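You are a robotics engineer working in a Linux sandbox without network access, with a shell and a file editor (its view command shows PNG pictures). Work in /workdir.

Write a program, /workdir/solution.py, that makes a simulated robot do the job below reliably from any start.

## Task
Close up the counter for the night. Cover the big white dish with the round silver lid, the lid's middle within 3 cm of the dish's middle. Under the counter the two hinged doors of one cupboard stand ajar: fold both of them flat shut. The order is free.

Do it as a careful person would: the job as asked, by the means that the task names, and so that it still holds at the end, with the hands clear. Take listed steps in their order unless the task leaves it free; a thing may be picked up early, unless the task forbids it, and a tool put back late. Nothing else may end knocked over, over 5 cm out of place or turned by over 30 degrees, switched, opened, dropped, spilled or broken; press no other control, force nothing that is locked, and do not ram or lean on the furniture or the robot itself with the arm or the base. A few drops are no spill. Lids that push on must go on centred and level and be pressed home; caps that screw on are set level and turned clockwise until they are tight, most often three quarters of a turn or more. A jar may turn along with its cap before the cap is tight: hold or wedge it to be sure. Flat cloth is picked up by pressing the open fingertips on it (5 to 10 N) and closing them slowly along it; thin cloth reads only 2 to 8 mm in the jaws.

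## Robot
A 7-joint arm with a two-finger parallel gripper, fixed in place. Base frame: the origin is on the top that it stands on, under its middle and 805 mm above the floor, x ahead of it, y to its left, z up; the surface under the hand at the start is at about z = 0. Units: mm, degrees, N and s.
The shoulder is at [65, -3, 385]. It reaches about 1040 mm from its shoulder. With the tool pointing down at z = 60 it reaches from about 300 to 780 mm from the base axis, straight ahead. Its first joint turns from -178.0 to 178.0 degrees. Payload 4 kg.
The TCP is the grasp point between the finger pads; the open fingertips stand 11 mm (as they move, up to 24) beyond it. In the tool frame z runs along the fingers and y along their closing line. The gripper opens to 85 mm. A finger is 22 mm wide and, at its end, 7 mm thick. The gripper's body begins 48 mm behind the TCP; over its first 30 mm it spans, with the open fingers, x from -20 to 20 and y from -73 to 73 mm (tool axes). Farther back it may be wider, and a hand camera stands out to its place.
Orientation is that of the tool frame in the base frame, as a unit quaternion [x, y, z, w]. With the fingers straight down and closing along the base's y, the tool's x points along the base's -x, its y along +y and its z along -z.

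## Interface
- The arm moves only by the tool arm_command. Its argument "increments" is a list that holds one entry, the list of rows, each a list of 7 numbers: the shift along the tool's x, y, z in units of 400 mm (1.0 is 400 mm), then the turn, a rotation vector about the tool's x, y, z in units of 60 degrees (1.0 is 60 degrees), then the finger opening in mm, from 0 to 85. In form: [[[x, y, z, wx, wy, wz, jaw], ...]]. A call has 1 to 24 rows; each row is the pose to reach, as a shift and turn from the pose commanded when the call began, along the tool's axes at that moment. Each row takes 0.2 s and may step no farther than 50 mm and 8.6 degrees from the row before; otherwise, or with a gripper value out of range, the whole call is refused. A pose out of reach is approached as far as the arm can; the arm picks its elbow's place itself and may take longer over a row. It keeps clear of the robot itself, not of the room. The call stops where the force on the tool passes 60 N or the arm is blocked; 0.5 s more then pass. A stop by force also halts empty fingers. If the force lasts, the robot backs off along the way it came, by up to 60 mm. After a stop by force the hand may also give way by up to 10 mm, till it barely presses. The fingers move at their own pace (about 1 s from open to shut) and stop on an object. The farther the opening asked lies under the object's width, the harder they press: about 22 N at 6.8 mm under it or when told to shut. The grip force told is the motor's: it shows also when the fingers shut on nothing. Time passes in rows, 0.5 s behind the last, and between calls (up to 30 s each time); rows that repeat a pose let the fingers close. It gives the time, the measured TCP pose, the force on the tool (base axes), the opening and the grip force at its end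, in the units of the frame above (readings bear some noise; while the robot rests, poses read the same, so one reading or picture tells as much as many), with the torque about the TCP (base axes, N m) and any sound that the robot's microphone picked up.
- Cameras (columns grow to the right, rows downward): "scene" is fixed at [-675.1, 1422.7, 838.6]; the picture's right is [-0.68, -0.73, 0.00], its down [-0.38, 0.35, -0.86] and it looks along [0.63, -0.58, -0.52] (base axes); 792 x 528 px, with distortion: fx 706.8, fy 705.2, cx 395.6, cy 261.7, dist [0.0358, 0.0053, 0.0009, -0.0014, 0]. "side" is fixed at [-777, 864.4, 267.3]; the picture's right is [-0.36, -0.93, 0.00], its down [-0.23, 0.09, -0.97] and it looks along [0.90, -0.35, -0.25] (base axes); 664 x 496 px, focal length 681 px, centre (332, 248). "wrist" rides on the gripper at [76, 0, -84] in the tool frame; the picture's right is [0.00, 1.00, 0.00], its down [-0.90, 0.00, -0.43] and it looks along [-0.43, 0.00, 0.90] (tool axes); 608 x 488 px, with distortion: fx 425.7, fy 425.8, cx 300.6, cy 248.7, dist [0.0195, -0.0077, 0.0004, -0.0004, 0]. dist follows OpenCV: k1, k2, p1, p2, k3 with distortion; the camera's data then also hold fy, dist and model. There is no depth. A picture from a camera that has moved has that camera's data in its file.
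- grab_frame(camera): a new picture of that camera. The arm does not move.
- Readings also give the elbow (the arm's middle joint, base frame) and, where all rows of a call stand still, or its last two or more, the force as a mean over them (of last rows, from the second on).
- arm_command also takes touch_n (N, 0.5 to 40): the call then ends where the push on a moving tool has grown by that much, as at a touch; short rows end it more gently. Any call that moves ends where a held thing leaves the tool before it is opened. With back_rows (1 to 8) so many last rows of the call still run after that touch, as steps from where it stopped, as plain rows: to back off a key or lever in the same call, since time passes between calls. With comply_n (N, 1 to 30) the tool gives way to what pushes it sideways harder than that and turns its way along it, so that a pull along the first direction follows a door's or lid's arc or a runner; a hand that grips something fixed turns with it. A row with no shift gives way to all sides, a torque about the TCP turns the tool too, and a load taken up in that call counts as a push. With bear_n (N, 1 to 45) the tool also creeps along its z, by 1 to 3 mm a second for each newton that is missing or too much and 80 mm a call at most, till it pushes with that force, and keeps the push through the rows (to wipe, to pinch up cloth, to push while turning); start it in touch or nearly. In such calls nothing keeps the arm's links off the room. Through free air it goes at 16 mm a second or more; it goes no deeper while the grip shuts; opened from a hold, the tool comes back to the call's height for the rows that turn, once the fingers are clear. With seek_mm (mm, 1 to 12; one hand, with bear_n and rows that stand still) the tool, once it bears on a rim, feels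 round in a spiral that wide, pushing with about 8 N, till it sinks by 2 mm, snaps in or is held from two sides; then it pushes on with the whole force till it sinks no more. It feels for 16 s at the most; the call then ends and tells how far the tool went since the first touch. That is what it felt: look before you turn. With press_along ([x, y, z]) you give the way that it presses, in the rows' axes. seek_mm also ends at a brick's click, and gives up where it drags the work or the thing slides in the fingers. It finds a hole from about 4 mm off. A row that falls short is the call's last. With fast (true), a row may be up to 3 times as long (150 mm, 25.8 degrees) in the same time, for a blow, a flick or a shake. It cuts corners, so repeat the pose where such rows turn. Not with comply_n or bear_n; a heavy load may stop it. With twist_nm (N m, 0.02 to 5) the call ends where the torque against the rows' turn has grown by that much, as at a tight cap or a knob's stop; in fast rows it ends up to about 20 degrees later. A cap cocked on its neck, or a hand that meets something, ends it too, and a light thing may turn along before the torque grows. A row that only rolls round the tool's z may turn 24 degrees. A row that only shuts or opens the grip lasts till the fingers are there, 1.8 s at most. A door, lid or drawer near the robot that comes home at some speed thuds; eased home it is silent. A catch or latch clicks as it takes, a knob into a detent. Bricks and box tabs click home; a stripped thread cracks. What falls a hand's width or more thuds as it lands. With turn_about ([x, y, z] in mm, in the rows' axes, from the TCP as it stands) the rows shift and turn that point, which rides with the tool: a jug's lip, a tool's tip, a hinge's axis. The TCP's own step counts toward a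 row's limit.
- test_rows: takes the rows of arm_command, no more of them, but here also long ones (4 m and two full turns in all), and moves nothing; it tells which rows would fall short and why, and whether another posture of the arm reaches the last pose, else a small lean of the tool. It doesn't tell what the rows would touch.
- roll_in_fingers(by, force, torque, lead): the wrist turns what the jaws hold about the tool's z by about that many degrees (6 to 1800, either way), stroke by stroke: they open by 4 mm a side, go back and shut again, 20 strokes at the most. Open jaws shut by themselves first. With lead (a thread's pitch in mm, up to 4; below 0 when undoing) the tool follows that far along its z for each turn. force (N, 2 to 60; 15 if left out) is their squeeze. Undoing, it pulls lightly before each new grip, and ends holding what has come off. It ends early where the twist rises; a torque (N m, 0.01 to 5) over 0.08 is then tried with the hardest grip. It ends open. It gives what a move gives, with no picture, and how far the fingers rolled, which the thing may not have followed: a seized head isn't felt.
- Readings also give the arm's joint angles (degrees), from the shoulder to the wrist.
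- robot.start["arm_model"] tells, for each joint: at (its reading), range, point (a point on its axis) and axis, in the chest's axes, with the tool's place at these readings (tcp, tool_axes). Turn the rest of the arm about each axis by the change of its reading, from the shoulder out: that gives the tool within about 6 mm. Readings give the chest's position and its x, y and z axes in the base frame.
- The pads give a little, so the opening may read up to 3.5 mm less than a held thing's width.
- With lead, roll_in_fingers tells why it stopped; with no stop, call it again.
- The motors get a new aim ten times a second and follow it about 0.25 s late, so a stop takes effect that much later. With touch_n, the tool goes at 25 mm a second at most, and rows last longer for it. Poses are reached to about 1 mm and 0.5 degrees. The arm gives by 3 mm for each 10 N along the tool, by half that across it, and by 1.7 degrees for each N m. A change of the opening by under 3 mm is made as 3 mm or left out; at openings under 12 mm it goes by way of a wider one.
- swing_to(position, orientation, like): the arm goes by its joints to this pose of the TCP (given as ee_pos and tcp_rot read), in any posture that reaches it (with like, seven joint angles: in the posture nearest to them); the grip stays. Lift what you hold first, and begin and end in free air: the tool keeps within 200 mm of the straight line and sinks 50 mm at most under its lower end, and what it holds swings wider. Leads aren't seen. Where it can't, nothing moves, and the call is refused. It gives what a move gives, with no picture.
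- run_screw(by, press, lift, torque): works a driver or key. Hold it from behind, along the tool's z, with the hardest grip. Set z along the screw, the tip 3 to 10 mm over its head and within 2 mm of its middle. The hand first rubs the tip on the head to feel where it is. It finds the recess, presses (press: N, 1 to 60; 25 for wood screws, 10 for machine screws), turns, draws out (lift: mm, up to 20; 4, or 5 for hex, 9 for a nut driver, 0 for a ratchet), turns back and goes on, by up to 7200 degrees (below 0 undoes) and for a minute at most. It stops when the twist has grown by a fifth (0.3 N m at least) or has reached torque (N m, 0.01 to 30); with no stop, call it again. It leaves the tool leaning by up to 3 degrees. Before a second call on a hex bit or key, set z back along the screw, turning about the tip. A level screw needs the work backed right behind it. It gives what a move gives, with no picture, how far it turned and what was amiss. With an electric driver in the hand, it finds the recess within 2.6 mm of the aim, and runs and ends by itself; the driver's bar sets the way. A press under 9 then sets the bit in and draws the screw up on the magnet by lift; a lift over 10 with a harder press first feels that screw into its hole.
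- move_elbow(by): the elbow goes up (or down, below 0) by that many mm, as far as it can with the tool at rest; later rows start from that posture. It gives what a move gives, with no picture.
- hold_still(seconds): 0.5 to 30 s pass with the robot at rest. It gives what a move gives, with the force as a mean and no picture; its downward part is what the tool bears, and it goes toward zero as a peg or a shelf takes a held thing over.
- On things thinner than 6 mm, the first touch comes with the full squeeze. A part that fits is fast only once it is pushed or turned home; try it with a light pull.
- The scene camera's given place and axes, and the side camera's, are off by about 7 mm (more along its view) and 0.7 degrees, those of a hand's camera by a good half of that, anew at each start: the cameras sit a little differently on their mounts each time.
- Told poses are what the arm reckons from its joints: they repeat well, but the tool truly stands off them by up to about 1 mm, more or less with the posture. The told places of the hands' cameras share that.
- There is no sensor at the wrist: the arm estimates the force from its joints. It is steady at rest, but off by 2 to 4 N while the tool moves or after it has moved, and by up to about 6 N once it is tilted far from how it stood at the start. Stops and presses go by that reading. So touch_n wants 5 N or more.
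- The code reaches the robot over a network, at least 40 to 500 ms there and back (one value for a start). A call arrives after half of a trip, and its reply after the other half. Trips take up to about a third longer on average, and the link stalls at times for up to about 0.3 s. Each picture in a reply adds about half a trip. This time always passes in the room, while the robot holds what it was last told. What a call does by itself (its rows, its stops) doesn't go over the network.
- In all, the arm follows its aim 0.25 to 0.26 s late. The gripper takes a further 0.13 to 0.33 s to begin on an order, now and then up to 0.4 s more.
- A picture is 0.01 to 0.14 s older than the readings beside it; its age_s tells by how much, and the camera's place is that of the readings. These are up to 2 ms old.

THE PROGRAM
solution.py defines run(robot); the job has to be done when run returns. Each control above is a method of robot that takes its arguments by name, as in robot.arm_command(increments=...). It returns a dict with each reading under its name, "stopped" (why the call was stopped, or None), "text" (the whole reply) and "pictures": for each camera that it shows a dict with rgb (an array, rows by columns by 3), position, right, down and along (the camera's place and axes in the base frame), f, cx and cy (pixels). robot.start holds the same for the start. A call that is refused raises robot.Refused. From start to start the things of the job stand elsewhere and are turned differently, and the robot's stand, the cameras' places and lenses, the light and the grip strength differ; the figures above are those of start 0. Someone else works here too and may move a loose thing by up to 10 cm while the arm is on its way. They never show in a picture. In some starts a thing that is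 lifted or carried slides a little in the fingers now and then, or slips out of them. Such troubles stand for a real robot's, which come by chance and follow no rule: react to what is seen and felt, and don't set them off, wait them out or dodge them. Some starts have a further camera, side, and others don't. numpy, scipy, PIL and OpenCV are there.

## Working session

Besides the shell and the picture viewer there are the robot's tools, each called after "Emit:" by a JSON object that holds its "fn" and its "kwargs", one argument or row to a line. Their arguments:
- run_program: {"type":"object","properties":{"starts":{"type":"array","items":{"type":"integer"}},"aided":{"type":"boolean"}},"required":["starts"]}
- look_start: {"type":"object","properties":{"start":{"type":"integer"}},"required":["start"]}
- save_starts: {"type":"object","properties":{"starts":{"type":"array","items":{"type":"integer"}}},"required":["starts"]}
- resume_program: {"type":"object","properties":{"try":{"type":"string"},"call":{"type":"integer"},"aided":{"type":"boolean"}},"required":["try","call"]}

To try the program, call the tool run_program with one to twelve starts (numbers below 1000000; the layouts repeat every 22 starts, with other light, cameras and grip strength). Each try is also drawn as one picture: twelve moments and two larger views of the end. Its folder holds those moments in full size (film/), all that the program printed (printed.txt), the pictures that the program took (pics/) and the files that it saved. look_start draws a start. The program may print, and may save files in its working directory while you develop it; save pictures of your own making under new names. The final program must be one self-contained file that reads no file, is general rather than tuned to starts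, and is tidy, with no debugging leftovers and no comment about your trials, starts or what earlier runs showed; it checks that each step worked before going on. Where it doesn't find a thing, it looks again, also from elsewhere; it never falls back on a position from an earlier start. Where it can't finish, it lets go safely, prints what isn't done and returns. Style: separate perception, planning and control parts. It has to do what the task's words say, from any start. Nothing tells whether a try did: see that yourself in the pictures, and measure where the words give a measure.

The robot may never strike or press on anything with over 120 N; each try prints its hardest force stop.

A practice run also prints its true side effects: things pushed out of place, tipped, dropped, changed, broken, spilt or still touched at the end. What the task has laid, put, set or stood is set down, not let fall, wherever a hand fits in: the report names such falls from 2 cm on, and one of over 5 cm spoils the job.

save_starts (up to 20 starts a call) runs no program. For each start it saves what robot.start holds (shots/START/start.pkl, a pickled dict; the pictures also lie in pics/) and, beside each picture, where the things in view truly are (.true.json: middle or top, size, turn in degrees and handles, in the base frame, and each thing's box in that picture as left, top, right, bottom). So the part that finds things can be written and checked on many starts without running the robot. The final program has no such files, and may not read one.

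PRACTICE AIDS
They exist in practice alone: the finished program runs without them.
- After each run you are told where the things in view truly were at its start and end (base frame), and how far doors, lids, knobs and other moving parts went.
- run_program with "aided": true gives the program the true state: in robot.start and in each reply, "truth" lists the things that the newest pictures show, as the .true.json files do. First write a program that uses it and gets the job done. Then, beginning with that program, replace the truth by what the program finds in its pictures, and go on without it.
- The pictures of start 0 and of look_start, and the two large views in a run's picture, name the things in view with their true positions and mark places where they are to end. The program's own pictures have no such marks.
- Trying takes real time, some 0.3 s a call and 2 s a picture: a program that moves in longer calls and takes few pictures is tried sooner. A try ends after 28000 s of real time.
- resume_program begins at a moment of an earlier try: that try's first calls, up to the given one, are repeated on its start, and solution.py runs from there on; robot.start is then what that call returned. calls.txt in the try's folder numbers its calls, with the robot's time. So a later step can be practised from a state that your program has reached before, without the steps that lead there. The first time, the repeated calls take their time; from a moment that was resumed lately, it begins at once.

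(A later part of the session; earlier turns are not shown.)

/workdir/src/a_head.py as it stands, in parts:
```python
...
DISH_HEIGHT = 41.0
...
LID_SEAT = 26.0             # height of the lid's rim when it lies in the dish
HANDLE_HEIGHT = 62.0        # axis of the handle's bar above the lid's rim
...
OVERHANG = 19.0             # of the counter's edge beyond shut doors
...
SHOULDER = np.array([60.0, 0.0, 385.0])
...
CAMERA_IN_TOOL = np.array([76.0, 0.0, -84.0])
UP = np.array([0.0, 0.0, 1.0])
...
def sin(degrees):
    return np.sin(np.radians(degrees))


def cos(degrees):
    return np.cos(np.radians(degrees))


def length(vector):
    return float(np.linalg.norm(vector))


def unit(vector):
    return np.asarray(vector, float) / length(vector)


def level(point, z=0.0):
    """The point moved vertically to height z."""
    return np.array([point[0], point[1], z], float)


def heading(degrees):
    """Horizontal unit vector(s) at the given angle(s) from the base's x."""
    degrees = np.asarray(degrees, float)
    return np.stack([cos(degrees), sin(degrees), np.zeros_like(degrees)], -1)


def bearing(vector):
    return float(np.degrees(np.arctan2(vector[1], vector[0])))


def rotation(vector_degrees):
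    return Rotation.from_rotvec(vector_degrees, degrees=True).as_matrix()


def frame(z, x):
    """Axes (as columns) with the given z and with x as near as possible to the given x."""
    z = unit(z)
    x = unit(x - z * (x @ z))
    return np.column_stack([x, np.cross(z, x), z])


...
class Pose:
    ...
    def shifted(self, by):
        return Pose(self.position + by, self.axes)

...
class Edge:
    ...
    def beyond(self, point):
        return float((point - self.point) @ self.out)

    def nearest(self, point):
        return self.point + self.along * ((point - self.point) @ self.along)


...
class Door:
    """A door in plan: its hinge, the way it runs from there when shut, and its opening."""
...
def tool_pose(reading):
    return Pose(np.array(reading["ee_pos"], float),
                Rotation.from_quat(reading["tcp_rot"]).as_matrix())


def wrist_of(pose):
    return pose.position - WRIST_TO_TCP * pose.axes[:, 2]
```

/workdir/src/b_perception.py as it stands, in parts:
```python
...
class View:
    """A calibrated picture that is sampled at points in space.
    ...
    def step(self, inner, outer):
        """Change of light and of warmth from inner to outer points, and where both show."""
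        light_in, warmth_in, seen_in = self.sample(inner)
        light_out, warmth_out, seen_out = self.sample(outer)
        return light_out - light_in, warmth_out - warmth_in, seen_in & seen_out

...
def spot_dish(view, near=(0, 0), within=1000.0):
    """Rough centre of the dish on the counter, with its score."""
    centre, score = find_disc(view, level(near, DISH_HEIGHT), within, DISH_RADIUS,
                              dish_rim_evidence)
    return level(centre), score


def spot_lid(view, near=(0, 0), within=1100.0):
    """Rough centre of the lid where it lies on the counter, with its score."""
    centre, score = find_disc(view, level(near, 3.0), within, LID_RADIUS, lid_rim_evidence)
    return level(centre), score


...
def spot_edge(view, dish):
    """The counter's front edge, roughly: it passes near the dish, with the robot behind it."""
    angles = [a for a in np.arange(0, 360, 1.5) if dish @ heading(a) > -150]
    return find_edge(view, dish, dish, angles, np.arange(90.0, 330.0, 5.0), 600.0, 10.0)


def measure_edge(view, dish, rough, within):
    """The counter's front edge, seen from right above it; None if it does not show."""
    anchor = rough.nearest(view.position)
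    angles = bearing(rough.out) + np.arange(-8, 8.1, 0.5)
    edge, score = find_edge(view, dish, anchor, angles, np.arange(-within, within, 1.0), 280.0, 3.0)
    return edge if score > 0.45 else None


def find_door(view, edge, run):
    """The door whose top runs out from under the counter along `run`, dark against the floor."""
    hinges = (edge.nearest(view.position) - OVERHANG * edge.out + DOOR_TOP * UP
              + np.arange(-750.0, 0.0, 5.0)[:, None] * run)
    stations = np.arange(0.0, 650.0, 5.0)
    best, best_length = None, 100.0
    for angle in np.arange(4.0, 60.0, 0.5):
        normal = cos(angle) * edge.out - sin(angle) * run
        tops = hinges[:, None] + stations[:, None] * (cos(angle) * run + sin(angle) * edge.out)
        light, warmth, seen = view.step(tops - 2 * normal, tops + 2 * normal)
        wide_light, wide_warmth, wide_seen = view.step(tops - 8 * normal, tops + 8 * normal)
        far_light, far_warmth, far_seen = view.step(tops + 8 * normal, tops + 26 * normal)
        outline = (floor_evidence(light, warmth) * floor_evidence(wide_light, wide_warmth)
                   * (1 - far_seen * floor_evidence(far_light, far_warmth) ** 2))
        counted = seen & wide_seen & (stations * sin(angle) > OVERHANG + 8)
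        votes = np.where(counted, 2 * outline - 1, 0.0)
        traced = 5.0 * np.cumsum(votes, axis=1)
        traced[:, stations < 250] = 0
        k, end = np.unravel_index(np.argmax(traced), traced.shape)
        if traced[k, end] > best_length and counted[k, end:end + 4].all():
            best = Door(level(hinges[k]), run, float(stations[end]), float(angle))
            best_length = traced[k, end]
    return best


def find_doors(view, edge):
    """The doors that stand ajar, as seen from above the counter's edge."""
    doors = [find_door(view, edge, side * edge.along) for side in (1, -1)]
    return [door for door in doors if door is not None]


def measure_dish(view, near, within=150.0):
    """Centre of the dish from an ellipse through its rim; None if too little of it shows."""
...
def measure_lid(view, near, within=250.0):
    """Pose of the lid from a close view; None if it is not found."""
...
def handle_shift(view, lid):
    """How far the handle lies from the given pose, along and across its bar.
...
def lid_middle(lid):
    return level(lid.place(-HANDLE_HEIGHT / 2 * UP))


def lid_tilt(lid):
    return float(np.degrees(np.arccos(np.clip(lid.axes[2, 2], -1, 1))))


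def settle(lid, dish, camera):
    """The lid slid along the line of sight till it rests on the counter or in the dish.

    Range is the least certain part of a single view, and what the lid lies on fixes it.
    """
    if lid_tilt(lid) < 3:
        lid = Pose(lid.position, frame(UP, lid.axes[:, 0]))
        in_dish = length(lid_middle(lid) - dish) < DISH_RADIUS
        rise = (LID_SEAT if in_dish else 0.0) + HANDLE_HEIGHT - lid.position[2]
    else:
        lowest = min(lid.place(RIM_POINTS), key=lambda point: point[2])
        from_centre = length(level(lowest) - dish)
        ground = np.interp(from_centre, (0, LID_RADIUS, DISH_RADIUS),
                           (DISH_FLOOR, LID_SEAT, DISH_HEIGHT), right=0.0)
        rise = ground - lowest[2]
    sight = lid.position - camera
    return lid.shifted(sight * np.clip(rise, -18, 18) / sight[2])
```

```bash
cd /workdir; grep -c click runs/004_start*/log.txt | tr '\n' ' '; head -c 600 runs/004_start0/calls.txt; sed -i 's/votes = np.where(counted, 2 \* outline - 1, 0.0)/votes = np.where(counted, 1.4 * outline - 0.4, 0.0)/; s/if lid_tilt(lid) < 3:/if lid_tilt(lid) < 4:/' src/b_perception.py
cat > src/c_planning.py <<'E'


# ---------------------------------------------------------------- planning

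FAR_SPAN = 705.0            # shoulder to wrist, with the elbow still a little bent
NEAR_SPAN = 300.0           # shoulder to wrist, with the elbow not yet fully folded
TUCK_RADIUS = 290.0         # a wrist this near the base turns clear of wall and wall cupboards
HEADROOM_DEPTH = 170.0      # a raised wrist stays this near the front edge, for the same reason
CAMERA_AIM = unit((-0.36, 0.0, 0.93))   # in the tool frame: a little above the fingertips
SHUT_FINGERTIP = np.array([-11.0, 0.0, 24.0])
PUSH_HEIGHT = -78.0         # below the counter's edge and above the door handles
PUSH_INSET = 100.0          # from a door's free edge, past its handle
CARRY_HEIGHT = DISH_HEIGHT + 22.0


def span(pose):
    return length(wrist_of(pose) - SHOULDER)


def away_from_base(point):
    return unit(level(point - SHOULDER))


def wrist_roll(pose):
    """Angle of the tool's x from the arm's heading; the last joint reads about the same."""
    turn = bearing(pose.axes[:, 0]) - bearing(wrist_of(pose) - SHOULDER)
    return (turn + 180) % 360 - 180


def least_lean(plan, leans=range(0, 56, 2)):
    """The most upright of the plans (lists of poses) that lies within reach."""
    for lean in leans:
        poses = plan(lean)
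        if max(span(pose) for pose in poses) < FAR_SPAN:
            return poses
    raise Trouble("a pose that the job needs is out of reach")


def tucked(towards, height, axes):
    return Pose(level(SHOULDER, height) + TUCK_RADIUS * away_from_base(towards), axes)


def camera_pose(position, axes):
    return Pose(position - axes @ CAMERA_IN_TOOL, axes)


def plan_look(target, edge, distance=410.0):
    """A pose from which the hand camera sees a place on the counter, from the aisle side."""
    def plan(lean):
        for slant in (0, 4, 8, 12, 16, 20):
            z = sin(lean) * away_from_base(target) - sin(slant) * edge.out - cos(lean) * UP
            axes = frame(z, edge.out)
            pose = camera_pose(level(target, 30.0) - distance * axes @ CAMERA_AIM, axes)
            if edge.beyond(wrist_of(pose)) > -HEADROOM_DEPTH:
                break
        return [pose]

    return least_lean(plan)[0]


def ahead_along(edge, point):
    """The direction along the edge that leads from the robot towards the point."""
    return edge.along * np.sign((point - SHOULDER) @ edge.along)


def plan_edge_look(point, edge):
    """A pose with the hand camera above the counter's edge, looking down past it."""
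    def plan(lean):
        sight = sin(lean) * ahead_along(edge, point) - cos(lean) * UP
        return [camera_pose(edge.nearest(point) - 400 * sight, frame(sight + 0.27 * edge.out, edge.out))]

    return least_lean(plan)[0]


def plan_push(door, edge):
    """Poses of the shut fingers, from in front of a door to just short of its shut plane.

    The hand slants in as the door closes, so that it passes under the counter's edge.
    """
    radius = door.width - PUSH_INSET
    ahead = ahead_along(edge, door.shut_end)

    def pose(stand_off, lean):
        tip = (level(door.hinge, PUSH_HEIGHT) + stand_off * edge.out
               + np.sqrt(radius ** 2 - stand_off ** 2) * door.run)
        slant = np.interp(stand_off, (25, 115), (45, 15))
        z = sin(lean) * ahead - cos(lean) * (sin(slant) * edge.out + cos(slant) * UP)
        axes = frame(z, cos(slant) * edge.out - sin(slant) * UP)
        return Pose(tip - axes @ SHUT_FINGERTIP, axes)

    start = np.clip(radius * sin(door.angle) + 40, 80, 0.97 * radius)
    return least_lean(lambda lean: [pose(d, lean) for d in np.linspace(start, 22, 4)],
                      range(10, 56, 2))


def twin_of(door):
    """The other door of the pair, for when it is too nearly shut to show."""
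    return Door(door.hinge + 2 * door.width * door.run, -door.run, door.width, 4.0)


def facing_hand(lid, edge):
    """The same lid with its x towards the handle's end at which the hand camera is to be."""
    if lid.axes[:, 0] @ (away_from_base(lid.position) + edge.out) < 0:
        return Pose(lid.position, lid.axes * (-1, -1, 1))
    return lid


def plan_grasp(lid):
    """The tool's pose on the handle and the opening for it; it leans as far as reach demands."""
    def plan(lean):
        z = sin(lean) * away_from_base(lid.position) - cos(lean) * lid.axes[:, 2]
        axes = frame(z, lid.axes[:, 0])
        grasp = Pose(lid.position - lean / 12 * axes[:, 2], axes)
        return [grasp, backed_off(grasp, 110)]

    grasp = least_lean(plan)[0]
    sideways = abs(grasp.axes[:, 1] @ lid.axes[:, 2])
    return grasp, 58.0 - 28.0 * sideways


def backed_off(pose, distance):
    return pose.shifted(-distance * pose.axes[:, 2])


def relative(pose, to):
    return Pose(to.axes.T @ (pose.position - to.position), to.axes.T @ pose.axes)


def holding_at(middle, rim_height, yaw, hold):
    """The tool's pose that has the held lid level; `hold` is the tool in the lid's frame."""
    lid = Pose(level(middle, rim_height + HANDLE_HEIGHT), frame(UP, heading(yaw)))
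    return Pose(lid.place(hold.position), lid.axes @ hold.axes)


def placing_yaw(dish, yaw, hold, edge):
    """The lid's turn over the dish: swung towards the aisle where the arm would be cramped."""
    towards_aisle = -np.sign(np.cross(away_from_base(dish), edge.out)[2])
    best, best_span = yaw, 0.0
    for turned in yaw + towards_aisle * np.arange(0, 111, 10):
        pose = holding_at(dish, LID_SEAT, turned, hold)
        if abs(wrist_roll(pose)) < 150 and span(pose) > best_span + 3:
            best, best_span = turned, span(pose)
        if best_span > NEAR_SPAN:
            break
    return best


def interpolate(start, waypoints, step, turn):
    """Poses at most `step` and `turn` apart along straight lines through the waypoints."""
    poses = []
    for goal in waypoints:
        shift = goal.position - start.position
        spin = Rotation.from_matrix(goal.axes @ start.axes.T).as_rotvec(degrees=True)
        count = max(1, int(np.ceil(max(length(shift) / step, length(spin) / turn))))
        poses += [Pose(start.position + share * shift, rotation(share * spin) @ start.axes)
                  for share in np.arange(1, count + 1) / count]
        start = goal
    return poses
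E
cat > src/d_control.py <<'E'


# ----------------------------------------------------------------- control

ROWS_PER_CALL = 24
WIDE_OPEN = 85.0
HELD_GAP = (8.0, 22.0)      # the opening with the handle between the pads
PLACED_WITHIN = 15.0        # half of what the task allows


class Trouble(Exception):
    """A step did not go as planned."""


class Arm:
    """The robot's controls in terms of poses in the base frame."""

    def __init__(self, robot):
        self.robot = robot
        self.reading = robot.start
        self.opening = WIDE_OPEN
        self.heard_click = False

    @property
    def pose(self):
        return tool_pose(self.reading)

    @property
    def holds_handle(self):
        return self.opening == 0 and HELD_GAP[0] < self.reading["finger_gap"] < HELD_GAP[1]

    def look(self, camera="wrist"):
        picture = self.robot.grab_frame(camera=camera)["pictures"][camera]
        return View(camera, picture, self.reading)

    def travel(self, *waypoints, step=30.0, opening=None):
        """Move through free air."""
        if opening is not None:
            self.opening = opening
        goal = waypoints[-1]
        stopped = self._follow(waypoints, step)
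        if not stopped and length(goal.position - self.pose.position) > 3:
            stopped = self._follow([goal], step)
        if stopped:
            raise Trouble(f"a move was stopped ({stopped})")
        if length(goal.position - self.pose.position) > 10:
            raise Trouble("a move fell short")

    def feel(self, *waypoints, force, step):
        """Move slowly till the tool meets `force`; tells whether it did."""
        return bool(self._follow(waypoints, step, touch_n=force))

    def set_fingers(self, opening):
        self.opening = opening
        self._send([self.pose] * 4)

    def swing(self, pose):
        """Go to a pose by the joints, ending with the elbow up and the wrist unwound."""
        like = [bearing(pose.position - SHOULDER), 5, 0, 120, 0, 55, wrist_roll(pose)]
        self._call(self.robot.swing_to, position=pose.position.tolist(), like=like,
                   orientation=Rotation.from_matrix(pose.axes).as_quat().tolist())
        if self.reading["stopped"]:
            raise Trouble(f"a swing was stopped ({self.reading['stopped']})")

    def raise_elbow(self):
        self._call(self.robot.move_elbow, by=300)

    def _follow(self, waypoints, step, **options):
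        poses = interpolate(self.pose, waypoints, step, turn=6.0)
        while poses:
            batch, poses = poses[:ROWS_PER_CALL], poses[ROWS_PER_CALL:]
            self._send(batch, **options)
            if self.reading["stopped"]:
                return self.reading["stopped"]
            if poses and length(batch[-1].position - self.pose.position) > 8:
                poses = interpolate(self.pose, poses, step + 1, turn=6.5)
            if "out of reach" in self.reading["text"]:
                break
        return None

    def _send(self, poses, **options):
        rows = []
        for pose in poses:
            local = relative(pose, self.pose)
            spin = Rotation.from_matrix(local.axes).as_rotvec(degrees=True)
            rows.append([*(local.position / 400).tolist(), *(spin / 60).tolist(), float(self.opening)])
        self._call(self.robot.arm_command, increments=[rows], **options)

    def _call(self, control, **arguments):
        try:
            self.reading = control(**arguments)
        except self.robot.Refused as refusal:
            raise Trouble(f"a move was refused ({refusal})") from refusal
        self.heard_click |= "click" in str(self.reading.get("heard", ""))


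class Job:
    """The steps of the task, each checked and tried again where it did not work."""

    def __init__(self, robot):
        self.arm = Arm(robot)
        self.edge = None
        self.dish = None
        self.lid_hints = []

    # Getting one's bearings

    def survey(self):
        """Find dish and counter roughly, and bring the hand to the counter's edge."""
        arm = self.arm
        arm.travel(tucked(arm.pose.position, arm.pose.position[2], arm.pose.axes))
        for view in self._overviews():
            dish, dish_score = spot_dish(view)
            edge, edge_score = spot_edge(view, dish) if dish_score > 0.55 else (None, 0.0)
            if edge_score > 0.55:
                break
        else:
            raise Trouble("the dish and the counter's edge were not found")
        self.dish, self.edge = dish, edge
        arm.swing(tucked(edge.nearest(dish), 280.0, frame(-UP, edge.out)))

    def _overviews(self):
        """Wide views: of the fixed cameras, then again and from the hand as the arm turns."""
        arm = self.arm
        start = arm.robot.start
        fixed = [camera for camera in start["pictures"] if camera != "wrist"]
        for camera in sorted(fixed):
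            yield View(camera, start["pictures"][camera], start)
        ahead = bearing(arm.pose.position - SHOULDER)
        for turn in (0, 35, -35):
            outwards = heading(ahead + turn)
            arm.swing(tucked(SHOULDER + outwards, 380.0, frame(0.6 * outwards - UP, outwards)))
            for camera in sorted(fixed) + ["wrist"]:
                yield arm.look(camera)

    def withdraw(self):
        """Let go of whatever is held, on something, and raise the hand clear."""
        arm = self.arm
        if arm.holds_handle:
            self._lower_till_borne(HANDLE_HEIGHT - 12)
            arm.set_fingers(45.0)
        if self.edge is not None and arm.pose.position[2] < 0:
            arm.travel(arm.pose.shifted(max(0, 110 - self.edge.beyond(arm.pose.position)) * self.edge.out))
        elif arm.pose.position[2] < 150:
            if arm.opening == 0:
                arm.set_fingers(30.0)
            arm.travel(backed_off(arm.pose, 60), step=15)
        if arm.pose.position[2] < 170:
            arm.travel(Pose(level(arm.pose.position, 180.0), arm.pose.axes))

    def attempt(self, step, times):
        """Repeat a step till it reports that its part of the task is done."""
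        for _ in range(times):
            try:
                if step():
                    return True
            except Trouble as trouble:
                print(f"{step.__name__}: {trouble}")
                try:
                    self.withdraw()
                except Trouble as second:
                    print(f"withdrawing: {second}")
        return False

    # The doors

    def shut_doors(self):
        doors = self._find_doors()
        for _ in range(3):
            for door in sorted(doors, key=lambda door: length(door.hinge - SHOULDER)):
                self._push_shut(door)
            doors = self._doors_seen_above(doors[0].shut_end)
            if not doors:
                return True
        return False

    def _doors_seen_above(self, point):
        self.arm.travel(plan_edge_look(point, self.edge), opening=WIDE_OPEN)
        view = self.arm.look()
        self.edge = measure_edge(view, self.dish, self.edge, 40.0) or self.edge
        return find_doors(view, self.edge)

    def _find_doors(self):
        """Look down past the counter's edge, at one place after another within reach."""
        ahead = ahead_along(self.edge, self.dish)
        for distance in (540.0, 330.0, 750.0):
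            self.arm.travel(plan_edge_look(SHOULDER + distance * ahead, self.edge), opening=WIDE_OPEN)
            view = self.arm.look()
            edge = measure_edge(view, self.dish, self.edge, 140.0)
            if edge is None:
                continue
            self.edge = edge
            doors = find_doors(view, edge) or self._doors_seen_above(view.position)
            if doors:
                doors = self._doors_seen_above(np.mean([door.shut_end for door in doors], axis=0))
            if doors:
                return doors if len(doors) == 2 else [doors[0], twin_of(doors[0])]
        raise Trouble("no door was seen ajar")

    def _push_shut(self, door):
        """Swing a door to with the shut fingers and press it till its catch has clicked."""
        arm, edge = self.arm, self.edge
        front, *swing = plan_push(door, edge)
        arm.travel(front.shifted(170 * UP), front.shifted(75 * UP), opening=0.0)
        if arm.feel(front, force=15, step=8):
            raise Trouble("the hand met something in front of the door")
        arm.heard_click = False
        arm.feel(*swing, force=20, step=6)
        for force in (12, 26, 40):
            arm.feel(arm.pose.shifted(-(40 + force) * edge.out), force=force, step=2)
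            if arm.heard_click:
                break
        stand_off = edge.beyond(arm.pose.place(SHUT_FINGERTIP)) + OVERHANG
        print(f"door pushed to {stand_off:.0f} mm from flush, click heard: {arm.heard_click}")
        arm.travel(swing[-1].shifted(15 * edge.out), front, front.shifted(170 * UP))

    # The lid

    def cover_dish(self):
        """One round: look, and move the lid if it is not yet on the dish."""
        view = self._find_dish()
        lid = measure_lid(view, self.dish)
        if lid is not None and self.set_down:
            offset = length(lid_middle(lid) - self.dish)
            print(f"lid's middle is {offset:.0f} mm from the dish's, tilted by {lid_tilt(lid):.0f} degrees")
            if offset < PLACED_WITHIN and lid_tilt(lid) < 6:
                return True
        if lid is not None:
            self.lid_hints = [lid_middle(lid)]
        dish_in_scene = self._dish_in_scene(self.dish, 200.0)
        self.set_down = False
        lid, hold = self._take_lid()
        self._put_lid(lid, hold, dish_in_scene)
        self.set_down = True
        return False

    def _find_dish(self):
        for place in self._dish_places():
            for _ in range(3):
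                self.arm.travel(plan_look(place, self.edge), opening=WIDE_OPEN)
                view = self.arm.look()
                rough, score = spot_dish(view, place, 250.0)
                dish = measure_dish(view, rough)
                if dish is not None and length(dish - place) < 50:
                    self.dish = dish
                    return view
                if score < 0.3:
                    break
                place = rough
        raise Trouble("the dish was not found")

    def _dish_places(self):
        yield self.dish
        dish, score = spot_dish(self.arm.look("scene"))
        if score > 0.4:
            yield dish
        yield from self._counter_places()

    def _counter_places(self):
        """Places from which to search the counter within reach."""
        ahead = ahead_along(self.edge, self.dish)
        for distance in (750.0, 550.0, 350.0):
            yield self.edge.nearest(SHOULDER) + distance * ahead - 200 * self.edge.out

    def _dish_in_scene(self, near, within):
        """The dish as the fixed camera places it: good for telling changes, not places."""
        dish, score = spot_dish(self.arm.look("scene"), near, within)
        return dish if score > 0.5 else None

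    def _find_lid(self):
        """The lid's pose as the hand camera sees it, and as it must rest."""
        for place in self._lid_places():
            for _ in range(3):
                self.arm.travel(plan_look(place, self.edge), opening=WIDE_OPEN)
                view = self.arm.look()
                lid = measure_lid(view, place)
                if lid is None:
                    break
                centred = length(lid_middle(lid) - place) < 60
                place = lid_middle(lid)
                if centred:
                    self.lid_hints = [place]
                    lid = facing_hand(lid, self.edge)
                    return lid, settle(lid, self.dish, view.position)
        raise Trouble("the lid was not found")

    def _lid_places(self):
        yield from self.lid_hints
        lid, score = spot_lid(self.arm.look("scene"))
        if score > 0.5 and length(level(lid - SHOULDER)) > TUCK_RADIUS and self.edge.beyond(lid) < 0:
            yield lid
        yield from self._counter_places()

    def _take_lid(self):
        """Grip the handle, checking on the way down that it is still there."""
        arm = self.arm
        seen, lid = self._find_lid()
        grasp, opening = plan_grasp(lid)
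        arm.travel(backed_off(grasp, 110), opening=opening)
        for distance in (45, 0):
            goal = backed_off(grasp, distance)
            arm.feel(goal, force=9, step=8)
            if length(goal.position - arm.pose.position) > 8:
                raise Trouble("the fingers met something on the way to the handle")
            shift = handle_shift(arm.look(), seen)
            if shift is None or abs(shift[0]) > 14 or abs(shift[1]) > 10:
                raise Trouble("the handle is no longer where it was seen")
        arm.set_fingers(0.0)
        if not arm.holds_handle:
            raise Trouble("the fingers did not close on the handle")
        self.seen_in_hand = relative(seen.shifted(shift[0] * seen.axes[:, 0]), arm.pose)
        return lid, relative(arm.pose, lid)

    def _put_lid(self, lid, hold, dish_in_scene):
        """Carry the held lid, low and level, over the dish and set it down."""
        arm, dish = self.arm, self.dish
        yaw = bearing(lid.axes[:, 0])
        self._carry(holding_at(lid.position, CARRY_HEIGHT, yaw, hold), step=8)
        yaw = placing_yaw(dish, yaw, hold, self.edge)
        for _ in range(3):
            self._carry(holding_at(dish, CARRY_HEIGHT, yaw, hold), step=16)
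            now = self._dish_in_scene(dish_in_scene, 130.0) if dish_in_scene is not None else None
            if now is None or length(now - dish_in_scene) < 25:
                break
            dish, dish_in_scene = dish + now - dish_in_scene, now
            self.dish = dish
        tool = arm.pose
        in_hand = Pose(tool.place(self.seen_in_hand.position), tool.axes @ self.seen_in_hand.axes)
        slid = handle_shift(arm.look(), in_hand)
        if slid is not None and abs(slid[0]) > 5:
            self._carry(tool.shifted(-slid[0] * heading(yaw)), step=8)
        self.lid_hints = [dish]
        self._lower_till_borne(holding_at(dish, LID_SEAT - 10, yaw, hold).position[2])
        if not arm.holds_handle:
            raise Trouble("the lid slipped out of the fingers")
        arm.set_fingers(45.0)
        self.withdraw()

    def _carry(self, goal, step):
        try:
            self.arm.travel(goal, step=step)
        finally:
            self.lid_hints = [level(self.arm.pose.position)]
        if not self.arm.holds_handle:
            raise Trouble("the lid slipped out of the fingers")

    def _lower_till_borne(self, lowest):
        """Go down till the held lid rests; a touch counts once the tool sinks no further."""
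        arm = self.arm
        for _ in range(4):
            before = arm.pose.position[2]
            touched = arm.feel(Pose(level(arm.pose.position, lowest), arm.pose.axes), force=7, step=2.5)
            height = arm.pose.position[2]
            if not touched or not arm.holds_handle or height < lowest + 14 or before - height < 2.5:
                return


def run(robot):
    job = Job(robot)
    job.set_down = False
    try:
        job.survey()
    except Trouble as trouble:
        print(f"Not done: the doors are not shut and the dish is not covered; {trouble}.")
        return
    doors_shut = job.attempt(job.shut_doors, times=2)
    dish_covered = job.attempt(job.cover_dish, times=9)
    print("The doors are shut." if doors_shut else "Not done: the doors are not both shut.")
    print("The dish is covered." if dish_covered else "Not done: the lid is not centred on the dish.")
E
cat > src/z_dev.py <<'E'


_LOG=open('log.txt','w')
_oc=Arm._call
def _lc(self,control,**a):
    try: _oc(self,control,**a)
    finally:
        l=self.reading
        print(getattr(control,'__name__','?')[:5],a.get('touch_n',''),l['time'],np.round(l['ee_pos']).astype(int).tolist(),'F',np.round(l['force']).astype(int).tolist(),'gap',l['finger_gap'],'q',np.round(l['joint angles']).astype(int).tolist(),'el',np.round(l['elbow']).astype(int).tolist(),(l['stopped'] or '')[:70],l.get('heard',''),'OOR' if 'out of reach' in l['text'] else '',file=_LOG,flush=True)
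Arm._call=_lc
_ol=Arm.look; _n=[0]
def _ll(self,camera='wrist'):
    import pickle
    v=_ol(self,camera); pickle.dump(dict(pic=v.picture,last={k:x for k,x in self.reading.items() if k!='pictures'}),open(f'v_{_n[0]:02d}_{camera}.pkl','wb')); print('look',_n[0],camera,file=_LOG); _n[0]+=1; return v
Arm.look=_ll
def _wrap(name,fmt):
    f=globals()[name]
    def g(*a,**k):
        r=f(*a,**k); print('   ',name,None if r is None else fmt(r),file=_LOG,flush=True); return r
    globals()[name]=g
_r=lambda x:np.round(x,1).tolist()
_wrap('spot_dish',lambda r:(_r(r[0]),round(r[1],2))); _wrap('spot_lid',lambda r:(_r(r[0]),round(r[1],2)))
_wrap('measure_dish',_r); _wrap('handle_shift',_r); _wrap('measure_lid',lambda l:(_r(l.position),round(lid_tilt(l),1),round(bearing(l.axes[:,0]))))
_wrap('measure_edge',lambda e:(round(float(e.point@e.out),1),round(bearing(e.out),1))); _wrap('find_doors',lambda ds:[(_r(d.shut_end),d.width,d.angle) for d in ds])
E
cat > build.sh <<'E'
cd /workdir; cat src/a_head.py src/b_perception.py src/c_planning.py src/d_control.py > solution.py
[ "$1" = dev ] && cat src/z_dev.py >> solution.py
python3 -m py_compile solution.py && wc -l solution.py
E
bash build.sh dev; python3 t_fine.py | grep -o "== [0-9]* doors.*doors2"
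```

```text
runs/004_start0/log.txt:2 runs/004_start1/log.txt:2 runs/004_start10/log.txt:2 runs/004_start12/log.txt:2 runs/004_start14/log.txt:2 runs/004_start24/log.txt:2 runs/004_start3/log.txt:0 runs/004_start4/log.txt:2 1 2.5 s swing_to
2 2.7 s grab_frame
3 4.6 s arm_command
4 4.7 s grab_frame
5 7.8 s arm_command
6 10.9 s arm_command
7 11.1 s grab_frame
8 15.2 s arm_command
9 16.6 s arm_command
10 18.2 s arm_command
11 19.8 s arm_command
12 21.4 s arm_command
13 23.1 s arm_command
14 24.7 s arm_command
15 26.3 s arm_command
16 27.9 s arm_command
17 29.6 s arm_command
18 31.2 s arm_command
19 32.4 s arm_command
20 32.5 s grab_frame
21 34.0 s arm_command
22 36.4 s arm_command
23 39.0 s arm_command
24 41.4 s arm_command
25 41.5 s grab_frame
26 45.6 s arm_command
27 47.3 s arm_command
28 48.9 s arm_command
29 50.1085 solution.py
== 0 doors [-398.6   -8.6   15. ] [391.4   1.4  15. ] doors2
== 1 doors [-415.8  -10.8   15. ] [399.2  -5.8  15. ] doors2
== 10 doors [-401.   -1.   15.] [399.    4.   15.5] doors2
== 12 doors [-408.5   -3.6   15. ] [406.4   6.4  15. ] doors2
== 14 doors [-409.9   -9.9   14.5] [365.1   0.1  16. ] doors2
== 24 doors [-399.8   -4.8   15. ] [390.2   0.2  15. ] doors2
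== 4 doors [-404.4    0.6   14.5] [410.6   5.6  15. ] doors2
```

Emit:
{"fn": "run_program", "kwargs": {
  "starts": [3,12,20,30,32,2]
}}

```text
start 3: the program ran to its end; ended at 117 s after 48 calls; force stops 0; side effects: none; picture: runs/008_start3/film.png
truly, at the start (base frame, mm): soup pot lid middle [800.0, 20.0, 34.0], turned 90.0 degrees; serving dish middle [430.0, 25.0, 20.0], turned 79.0 degrees; dish cupboard right door middle [476.0, 236.0, -367.0], turned to 15.0 degrees (shut 0.0, open 100.0); dish cupboard left door middle [884.0, 237.0, -367.0], turned to 15.0 degrees (shut 0.0, open 100.0); steel scourer middle [191.0, -190.0, 7.0], turned 91.0 degrees
truly, at the end (base frame, mm): soup pot lid middle [432.0, 26.0, 61.0], turned 90.0 degrees; serving dish middle [430.0, 25.0, 20.0], turned 79.0 degrees; dish cupboard right door middle [481.0, 185.0, -367.0], turned to -0.0 degrees (shut 0.0, open 100.0); dish cupboard left door middle [879.0, 185.0, -367.0], turned to -0.0 degrees (shut 0.0, open 100.0)
truly, parts that move: dish cupboard right door turns from 0 (shut) to 100 (open) degrees: 15 at the start, -0 to 15 on the way, -0 at the end; dish cupboard left door turns from 0 (shut) to 100 (open) degrees: 15 at the start, 0 to 15 on the way, -0 at the end; order bell knob slides from 0 (shut) to 6 (open) mm: -0 at the start, -0 to -0 on the way, -0 at the end
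door pushed to -3 mm from flush, click heard: True
door pushed to -1 mm from flush, click heard: True
lid's middle is 3 mm from the dish's, tilted by 1 degrees
The doors are shut.
The dish is covered.

start 12: the program ran to its end; ended at 106 s after 44 calls; force stops 0; side effects: none; picture: runs/008_start12/film.png
truly, at the start (base frame, mm): soup pot lid middle [850.0, -30.0, 34.0], turned 90.0 degrees; serving dish middle [480.0, -25.0, 20.0], turned 79.0 degrees; dish cupboard right door middle [526.0, 186.0, -367.0], turned to 15.0 degrees (shut 0.0, open 100.0); dish cupboard left door middle [934.0, 187.0, -367.0], turned to 15.0 degrees (shut 0.0, open 100.0); steel scourer middle [76.0, -141.0, 7.0], turned 91.0 degrees
truly, at the end (base frame, mm): soup pot lid middle [483.0, -23.0, 61.0], turned 91.0 degrees; serving dish middle [480.0, -25.0, 20.0], turned 79.0 degrees; dish cupboard right door middle [531.0, 135.0, -367.0], turned to -0.0 degrees (shut 0.0, open 100.0); dish cupboard left door middle [929.0, 135.0, -367.0], turned to -0.0 degrees (shut 0.0, open 100.0)
truly, parts that move: dish cupboard right door turns from 0 (shut) to 100 (open) degrees: 15 at the start, -0 to 15 on the way, -0 at the end; dish cupboard left door turns from 0 (shut) to 100 (open) degrees: 15 at the start, -0 to 15 on the way, -0 at the end; order bell knob slides from 0 (shut) to 6 (open) mm: -0 at the start, -0 to -0 on the way, -0 at the end
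door pushed to 7 mm from flush, click heard: True
door pushed to 7 mm from flush, click heard: True
lid's middle is 6 mm from the dish's, tilted by 1 degrees
The doors are shut.
The dish is covered.

start 20: the program ran to its end; ended at 104 s after 44 calls; force stops 0; side effects: none; picture: runs/008_start20/film.png
truly, at the start (base frame, mm): soup pot lid middle [750.0, -30.0, 34.0], turned 90.0 degrees; serving dish middle [380.0, -25.0, 20.0], turned 79.0 degrees; dish cupboard right door middle [426.0, 186.0, -367.0], turned to 15.0 degrees (shut 0.0, open 100.0); dish cupboard left door middle [834.0, 187.0, -367.0], turned to 15.0 degrees (shut 0.0, open 100.0)
truly, at the end (base frame, mm): soup pot lid middle [379.0, -23.0, 61.0], turned 90.0 degrees; serving dish middle [380.0, -25.0, 20.0], turned 79.0 degrees; dish cupboard right door middle [431.0, 135.0, -367.0], turned to -0.0 degrees (shut 0.0, open 100.0); dish cupboard left door middle [829.0, 135.0, -367.0], turned to -0.0 degrees (shut 0.0, open 100.0)
truly, parts that move: dish cupboard right door turns from 0 (shut) to 100 (open) degrees: 15 at the start, -0 to 15 on the way, -0 at the end; dish cupboard left door turns from 0 (shut) to 100 (open) degrees: 15 at the start, -0 to 15 on the way, -0 at the end
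door pushed to 1 mm from flush, click heard: True
door pushed to 1 mm from flush, click heard: True
lid's middle is 3 mm from the dish's, tilted by 1 degrees
The doors are shut.
The dish is covered.

start 30: the program ran to its end; ended at 122 s after 54 calls; force stops 0; side effects: none; picture: runs/008_start30/film.png
truly, at the start (base frame, mm): soup pot lid middle [800.0, -30.0, 34.0], turned 90.0 degrees; serving dish middle [430.0, -25.0, 20.0], turned 79.0 degrees; dish cupboard right door middle [476.0, 186.0, -367.0], turned to 15.0 degrees (shut 0.0, open 100.0); dish cupboard left door middle [884.0, 187.0, -367.0], turned to 15.0 degrees (shut 0.0, open 100.0); steel scourer middle [27.0, -290.0, 7.0], turned 91.0 degrees
truly, at the end (base frame, mm): soup pot lid middle [433.0, -25.0, 62.0], turned 41.0 degrees; serving dish middle [430.0, -25.0, 20.0], turned 79.0 degrees; dish cupboard right door middle [481.0, 135.0, -367.0], turned to -0.0 degrees (shut 0.0, open 100.0); dish cupboard left door middle [879.0, 135.0, -367.0], turned to -0.0 degrees (shut 0.0, open 100.0)
truly, parts that move: dish cupboard right door turns from 0 (shut) to 100 (open) degrees: 15 at the start, -0 to 15 on the way, -0 at the end; dish cupboard left door turns from 0 (shut) to 100 (open) degrees: 15 at the start, -0 to 15 on the way, -0 at the end; order bell knob slides from 0 (shut) to 6 (open) mm: -0 at the start, -0 to -0 on the way, -0 at the end
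door pushed to 1 mm from flush, click heard: True
door pushed to 2 mm from flush, click heard: True
cover_dish: the handle is no longer where it was seen
lid's middle is 2 mm from the dish's, tilted by 1 degrees
The doors are shut.
The dish is covered.

start 32: the program ran to its end; ended at 102 s after 41 calls; force stops 0; side effects: none; picture: runs/008_start32/film.png
truly, at the start (base frame, mm): soup pot lid middle [474.0, -516.0, 34.0], turned 45.0 degrees; serving dish middle [216.0, -251.0, 20.0], turned 34.0 degrees; dish cupboard right door middle [398.0, -134.0, -367.0], turned to 15.0 degrees (shut 0.0, open 100.0); dish cupboard left door middle [686.0, -423.0, -367.0], turned to 15.0 degrees (shut 0.0, open 100.0)
truly, at the end (base frame, mm): soup pot lid middle [216.0, -252.0, 61.0], turned 45.0 degrees; serving dish middle [216.0, -251.0, 20.0], turned 34.0 degrees; dish cupboard right door middle [365.0, -174.0, -367.0], turned to -0.0 degrees (shut 0.0, open 100.0); dish cupboard left door middle [646.0, -456.0, -367.0], turned to -0.0 degrees (shut 0.0, open 100.0)
truly, parts that move: dish cupboard right door turns from 0 (shut) to 100 (open) degrees: 15 at the start, -0 to 15 on the way, -0 at the end; dish cupboard left door turns from 0 (shut) to 100 (open) degrees: 15 at the start, -0 to 15 on the way, -0 at the end; order bell knob slides from 0 (shut) to 6 (open) mm: -0 at the start, -0 to -0 on the way, -0 at the end
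door pushed to 3 mm from flush, click heard: True
door pushed to 4 mm from flush, click heard: True
lid's middle is 1 mm from the dish's, tilted by 0 degrees
The doors are shut.
The dish is covered.

start 2: the program ran to its end; ended at 115 s after 50 calls; force stops 0; side effects: none; picture: runs/008_start2/film.png
truly, at the start (base frame, mm): soup pot lid middle [622.0, 580.0, 34.0], turned 135.0 degrees; serving dish middle [357.0, 322.0, 20.0], turned 124.0 degrees; dish cupboard right door middle [240.0, 504.0, -367.0], turned to 15.0 degrees (shut 0.0, open 100.0); dish cupboard left door middle [529.0, 792.0, -367.0], turned to 15.0 degrees (shut 0.0, open 100.0)
truly, at the end (base frame, mm): soup pot lid middle [359.0, 326.0, 61.0], turned 135.0 degrees; serving dish middle [357.0, 322.0, 20.0], turned 124.0 degrees; dish cupboard right door middle [280.0, 471.0, -367.0], turned to -0.0 degrees (shut 0.0, open 100.0); dish cupboard left door middle [529.0, 792.0, -367.0], turned to 15.0 degrees (shut 0.0, open 100.0)
truly, parts that move: dish cupboard right door turns from 0 (shut) to 100 (open) degrees: 15 at the start, -0 to 15 on the way, -0 at the end; dish cupboard left door turns from 0 (shut) to 100 (open) degrees: 15 at the start, 15 to 15 on the way, 15 at the end; order bell knob slides from 0 (shut) to 6 (open) mm: -0 at the start, -0 to -0 on the way, -0 at the end
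door pushed to -0 mm from flush, click heard: True
shut_doors: a pose that the job needs is out of reach
door pushed to -0 mm from flush, click heard: False
shut_doors: a pose that the job needs is out of reach
lid's middle is 5 mm from the dish's, tilted by 1 degrees
Not done: the doors are not both shut.
The dish is covered.
```

```bash
cd /workdir && cat build.sh && wc -l src/* && cat src/a_head.py src/c_planning.py
```

```text
cd /workdir; cat src/a_head.py src/b_perception.py src/c_planning.py src/d_control.py > solution.py
[ "$1" = dev ] && cat src/z_dev.py >> solution.py
python3 -m py_compile solution.py && wc -l solution.py
  127 src/a_head.py
  407 src/b_perception.py
  158 src/c_planning.py
  369 src/d_control.py
   24 src/z_dev.py
 1085 total
"""Close up the counter: push both cupboard doors shut and lay the lid on the dish.

Units are mm, degrees and N, in the robot's base frame; the counter top is z = 0.
"""
from dataclasses import dataclass

import cv2
import numpy as np
from scipy.ndimage import gaussian_filter, maximum_filter
from scipy.optimize import least_squares
from scipy.spatial.transform import Rotation

# The things of the job.
DISH_RADIUS = 171.0
DISH_HEIGHT = 41.0
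DISH_FLOOR = 12.0           # height of the dish's inside at its middle
LID_RADIUS = 135.0
LID_SEAT = 26.0             # height of the lid's rim when it lies in the dish
HANDLE_HEIGHT = 62.0        # axis of the handle's bar above the lid's rim
HANDLE_HALF_SPAN = 60.0
HANDLE_FOOT = 22.0          # height at which the handle's legs leave the lid
HANDLE_RADIUS = 7.5
DOOR_TOP = -29.0
OVERHANG = 19.0             # of the counter's edge beyond shut doors

# The robot.
SHOULDER = np.array([60.0, 0.0, 385.0])
WRIST_TO_TCP = 310.0
CAMERA_IN_TOOL = np.array([76.0, 0.0, -84.0])

UP = np.array([0.0, 0.0, 1.0])


# ---------------------------------------------------------------- geometry

def sin(degrees):
    return np.sin(np.radians(degrees))


def cos(degrees):
    return np.cos(np.radians(degrees))


def length(vector):
    return float(np.linalg.norm(vector))


def unit(vector):
    return np.asarray(vector, float) / length(vector)


def level(point, z=0.0):
    """The point moved vertically to height z."""
    return np.array([point[0], point[1], z], float)


def heading(degrees):
    """Horizontal unit vector(s) at the given angle(s) from the base's x."""
    degrees = np.asarray(degrees, float)
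    return np.stack([cos(degrees), sin(degrees), np.zeros_like(degrees)], -1)


def bearing(vector):
    return float(np.degrees(np.arctan2(vector[1], vector[0])))


def rotation(vector_degrees):
    return Rotation.from_rotvec(vector_degrees, degrees=True).as_matrix()


def frame(z, x):
    """Axes (as columns) with the given z and with x as near as possible to the given x."""
    z = unit(z)
    x = unit(x - z * (x @ z))
    return np.column_stack([x, np.cross(z, x), z])


@dataclass
class Pose:
    position: np.ndarray
    axes: np.ndarray

    def shifted(self, by):
        return Pose(self.position + by, self.axes)

    def place(self, local_points):
        return self.position + np.asarray(local_points, float) @ self.axes.T


@dataclass
class Edge:
    """The counter's front edge: a point on it and the direction out into the aisle."""
    point: np.ndarray
    out: np.ndarray

    @property
    def along(self):
        return np.cross(self.out, UP)

    def beyond(self, point):
        return float((point - self.point) @ self.out)

    def nearest(self, point):
        return self.point + self.along * ((point - self.point) @ self.along)


@dataclass
class Door:
    """A door in plan: its hinge, the way it runs from there when shut, and its opening."""
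    hinge: np.ndarray
    run: np.ndarray
    width: float
    angle: float

    @property
    def shut_end(self):
        return self.hinge + self.width * self.run


def tool_pose(reading):
    return Pose(np.array(reading["ee_pos"], float),
                Rotation.from_quat(reading["tcp_rot"]).as_matrix())


def wrist_of(pose):
    return pose.position - WRIST_TO_TCP * pose.axes[:, 2]



# ---------------------------------------------------------------- planning

FAR_SPAN = 705.0            # shoulder to wrist, with the elbow still a little bent
NEAR_SPAN = 300.0           # shoulder to wrist, with the elbow not yet fully folded
TUCK_RADIUS = 290.0         # a wrist this near the base turns clear of wall and wall cupboards
HEADROOM_DEPTH = 170.0      # a raised wrist stays this near the front edge, for the same reason
CAMERA_AIM = unit((-0.36, 0.0, 0.93))   # in the tool frame: a little above the fingertips
SHUT_FINGERTIP = np.array([-11.0, 0.0, 24.0])
PUSH_HEIGHT = -78.0         # below the counter's edge and above the door handles
PUSH_INSET = 100.0          # from a door's free edge, past its handle
CARRY_HEIGHT = DISH_HEIGHT + 22.0


def span(pose):
    return length(wrist_of(pose) - SHOULDER)


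def away_from_base(point):
    return unit(level(point - SHOULDER))


def wrist_roll(pose):
    """Angle of the tool's x from the arm's heading; the last joint reads about the same."""
    turn = bearing(pose.axes[:, 0]) - bearing(wrist_of(pose) - SHOULDER)
    return (turn + 180) % 360 - 180


def least_lean(plan, leans=range(0, 56, 2)):
    """The most upright of the plans (lists of poses) that lies within reach."""
    for lean in leans:
        poses = plan(lean)
        if max(span(pose) for pose in poses) < FAR_SPAN:
            return poses
    raise Trouble("a pose that the job needs is out of reach")


def tucked(towards, height, axes):
    return Pose(level(SHOULDER, height) + TUCK_RADIUS * away_from_base(towards), axes)


def camera_pose(position, axes):
    return Pose(position - axes @ CAMERA_IN_TOOL, axes)


def plan_look(target, edge, distance=410.0):
    """A pose from which the hand camera sees a place on the counter, from the aisle side."""
    def plan(lean):
        for slant in (0, 4, 8, 12, 16, 20):
            z = sin(lean) * away_from_base(target) - sin(slant) * edge.out - cos(lean) * UP
            axes = frame(z, edge.out)
            pose = camera_pose(level(target, 30.0) - distance * axes @ CAMERA_AIM, axes)
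            if edge.beyond(wrist_of(pose)) > -HEADROOM_DEPTH:
                break
        return [pose]

    return least_lean(plan)[0]


def ahead_along(edge, point):
    """The direction along the edge that leads from the robot towards the point."""
    return edge.along * np.sign((point - SHOULDER) @ edge.along)


def plan_edge_look(point, edge):
    """A pose with the hand camera above the counter's edge, looking down past it."""
    def plan(lean):
        sight = sin(lean) * ahead_along(edge, point) - cos(lean) * UP
        return [camera_pose(edge.nearest(point) - 400 * sight, frame(sight + 0.27 * edge.out, edge.out))]

    return least_lean(plan)[0]


def plan_push(door, edge):
    """Poses of the shut fingers, from in front of a door to just short of its shut plane.

    The hand slants in as the door closes, so that it passes under the counter's edge.
    """
    radius = door.width - PUSH_INSET
    ahead = ahead_along(edge, door.shut_end)

    def pose(stand_off, lean):
        tip = (level(door.hinge, PUSH_HEIGHT) + stand_off * edge.out
               + np.sqrt(radius ** 2 - stand_off ** 2) * door.run)
        slant = np.interp(stand_off, (25, 115), (45, 15))
        z = sin(lean) * ahead - cos(lean) * (sin(slant) * edge.out + cos(slant) * UP)
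        axes = frame(z, cos(slant) * edge.out - sin(slant) * UP)
        return Pose(tip - axes @ SHUT_FINGERTIP, axes)

    start = np.clip(radius * sin(door.angle) + 40, 80, 0.97 * radius)
    return least_lean(lambda lean: [pose(d, lean) for d in np.linspace(start, 22, 4)],
                      range(10, 56, 2))


def twin_of(door):
    """The other door of the pair, for when it is too nearly shut to show."""
    return Door(door.hinge + 2 * door.width * door.run, -door.run, door.width, 4.0)


def facing_hand(lid, edge):
    """The same lid with its x towards the handle's end at which the hand camera is to be."""
    if lid.axes[:, 0] @ (away_from_base(lid.position) + edge.out) < 0:
        return Pose(lid.position, lid.axes * (-1, -1, 1))
    return lid


def plan_grasp(lid):
    """The tool's pose on the handle and the opening for it; it leans as far as reach demands."""
    def plan(lean):
        z = sin(lean) * away_from_base(lid.position) - cos(lean) * lid.axes[:, 2]
        axes = frame(z, lid.axes[:, 0])
        grasp = Pose(lid.position - lean / 12 * axes[:, 2], axes)
        return [grasp, backed_off(grasp, 110)]

    grasp = least_lean(plan)[0]
    sideways = abs(grasp.axes[:, 1] @ lid.axes[:, 2])
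    return grasp, 58.0 - 28.0 * sideways


def backed_off(pose, distance):
    return pose.shifted(-distance * pose.axes[:, 2])


def relative(pose, to):
    return Pose(to.axes.T @ (pose.position - to.position), to.axes.T @ pose.axes)


def holding_at(middle, rim_height, yaw, hold):
    """The tool's pose that has the held lid level; `hold` is the tool in the lid's frame."""
    lid = Pose(level(middle, rim_height + HANDLE_HEIGHT), frame(UP, heading(yaw)))
    return Pose(lid.place(hold.position), lid.axes @ hold.axes)


def placing_yaw(dish, yaw, hold, edge):
    """The lid's turn over the dish: swung towards the aisle where the arm would be cramped."""
    towards_aisle = -np.sign(np.cross(away_from_base(dish), edge.out)[2])
    best, best_span = yaw, 0.0
    for turned in yaw + towards_aisle * np.arange(0, 111, 10):
        pose = holding_at(dish, LID_SEAT, turned, hold)
        if abs(wrist_roll(pose)) < 150 and span(pose) > best_span + 3:
            best, best_span = turned, span(pose)
        if best_span > NEAR_SPAN:
            break
    return best


def interpolate(start, waypoints, step, turn):
    """Poses at most `step` and `turn` apart along straight lines through the waypoints."""
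    poses = []
    for goal in waypoints:
        shift = goal.position - start.position
        spin = Rotation.from_matrix(goal.axes @ start.axes.T).as_rotvec(degrees=True)
        count = max(1, int(np.ceil(max(length(shift) / step, length(spin) / turn))))
        poses += [Pose(start.position + share * shift, rotation(share * spin) @ start.axes)
                  for share in np.arange(1, count + 1) / count]
        start = goal
    return poses
```

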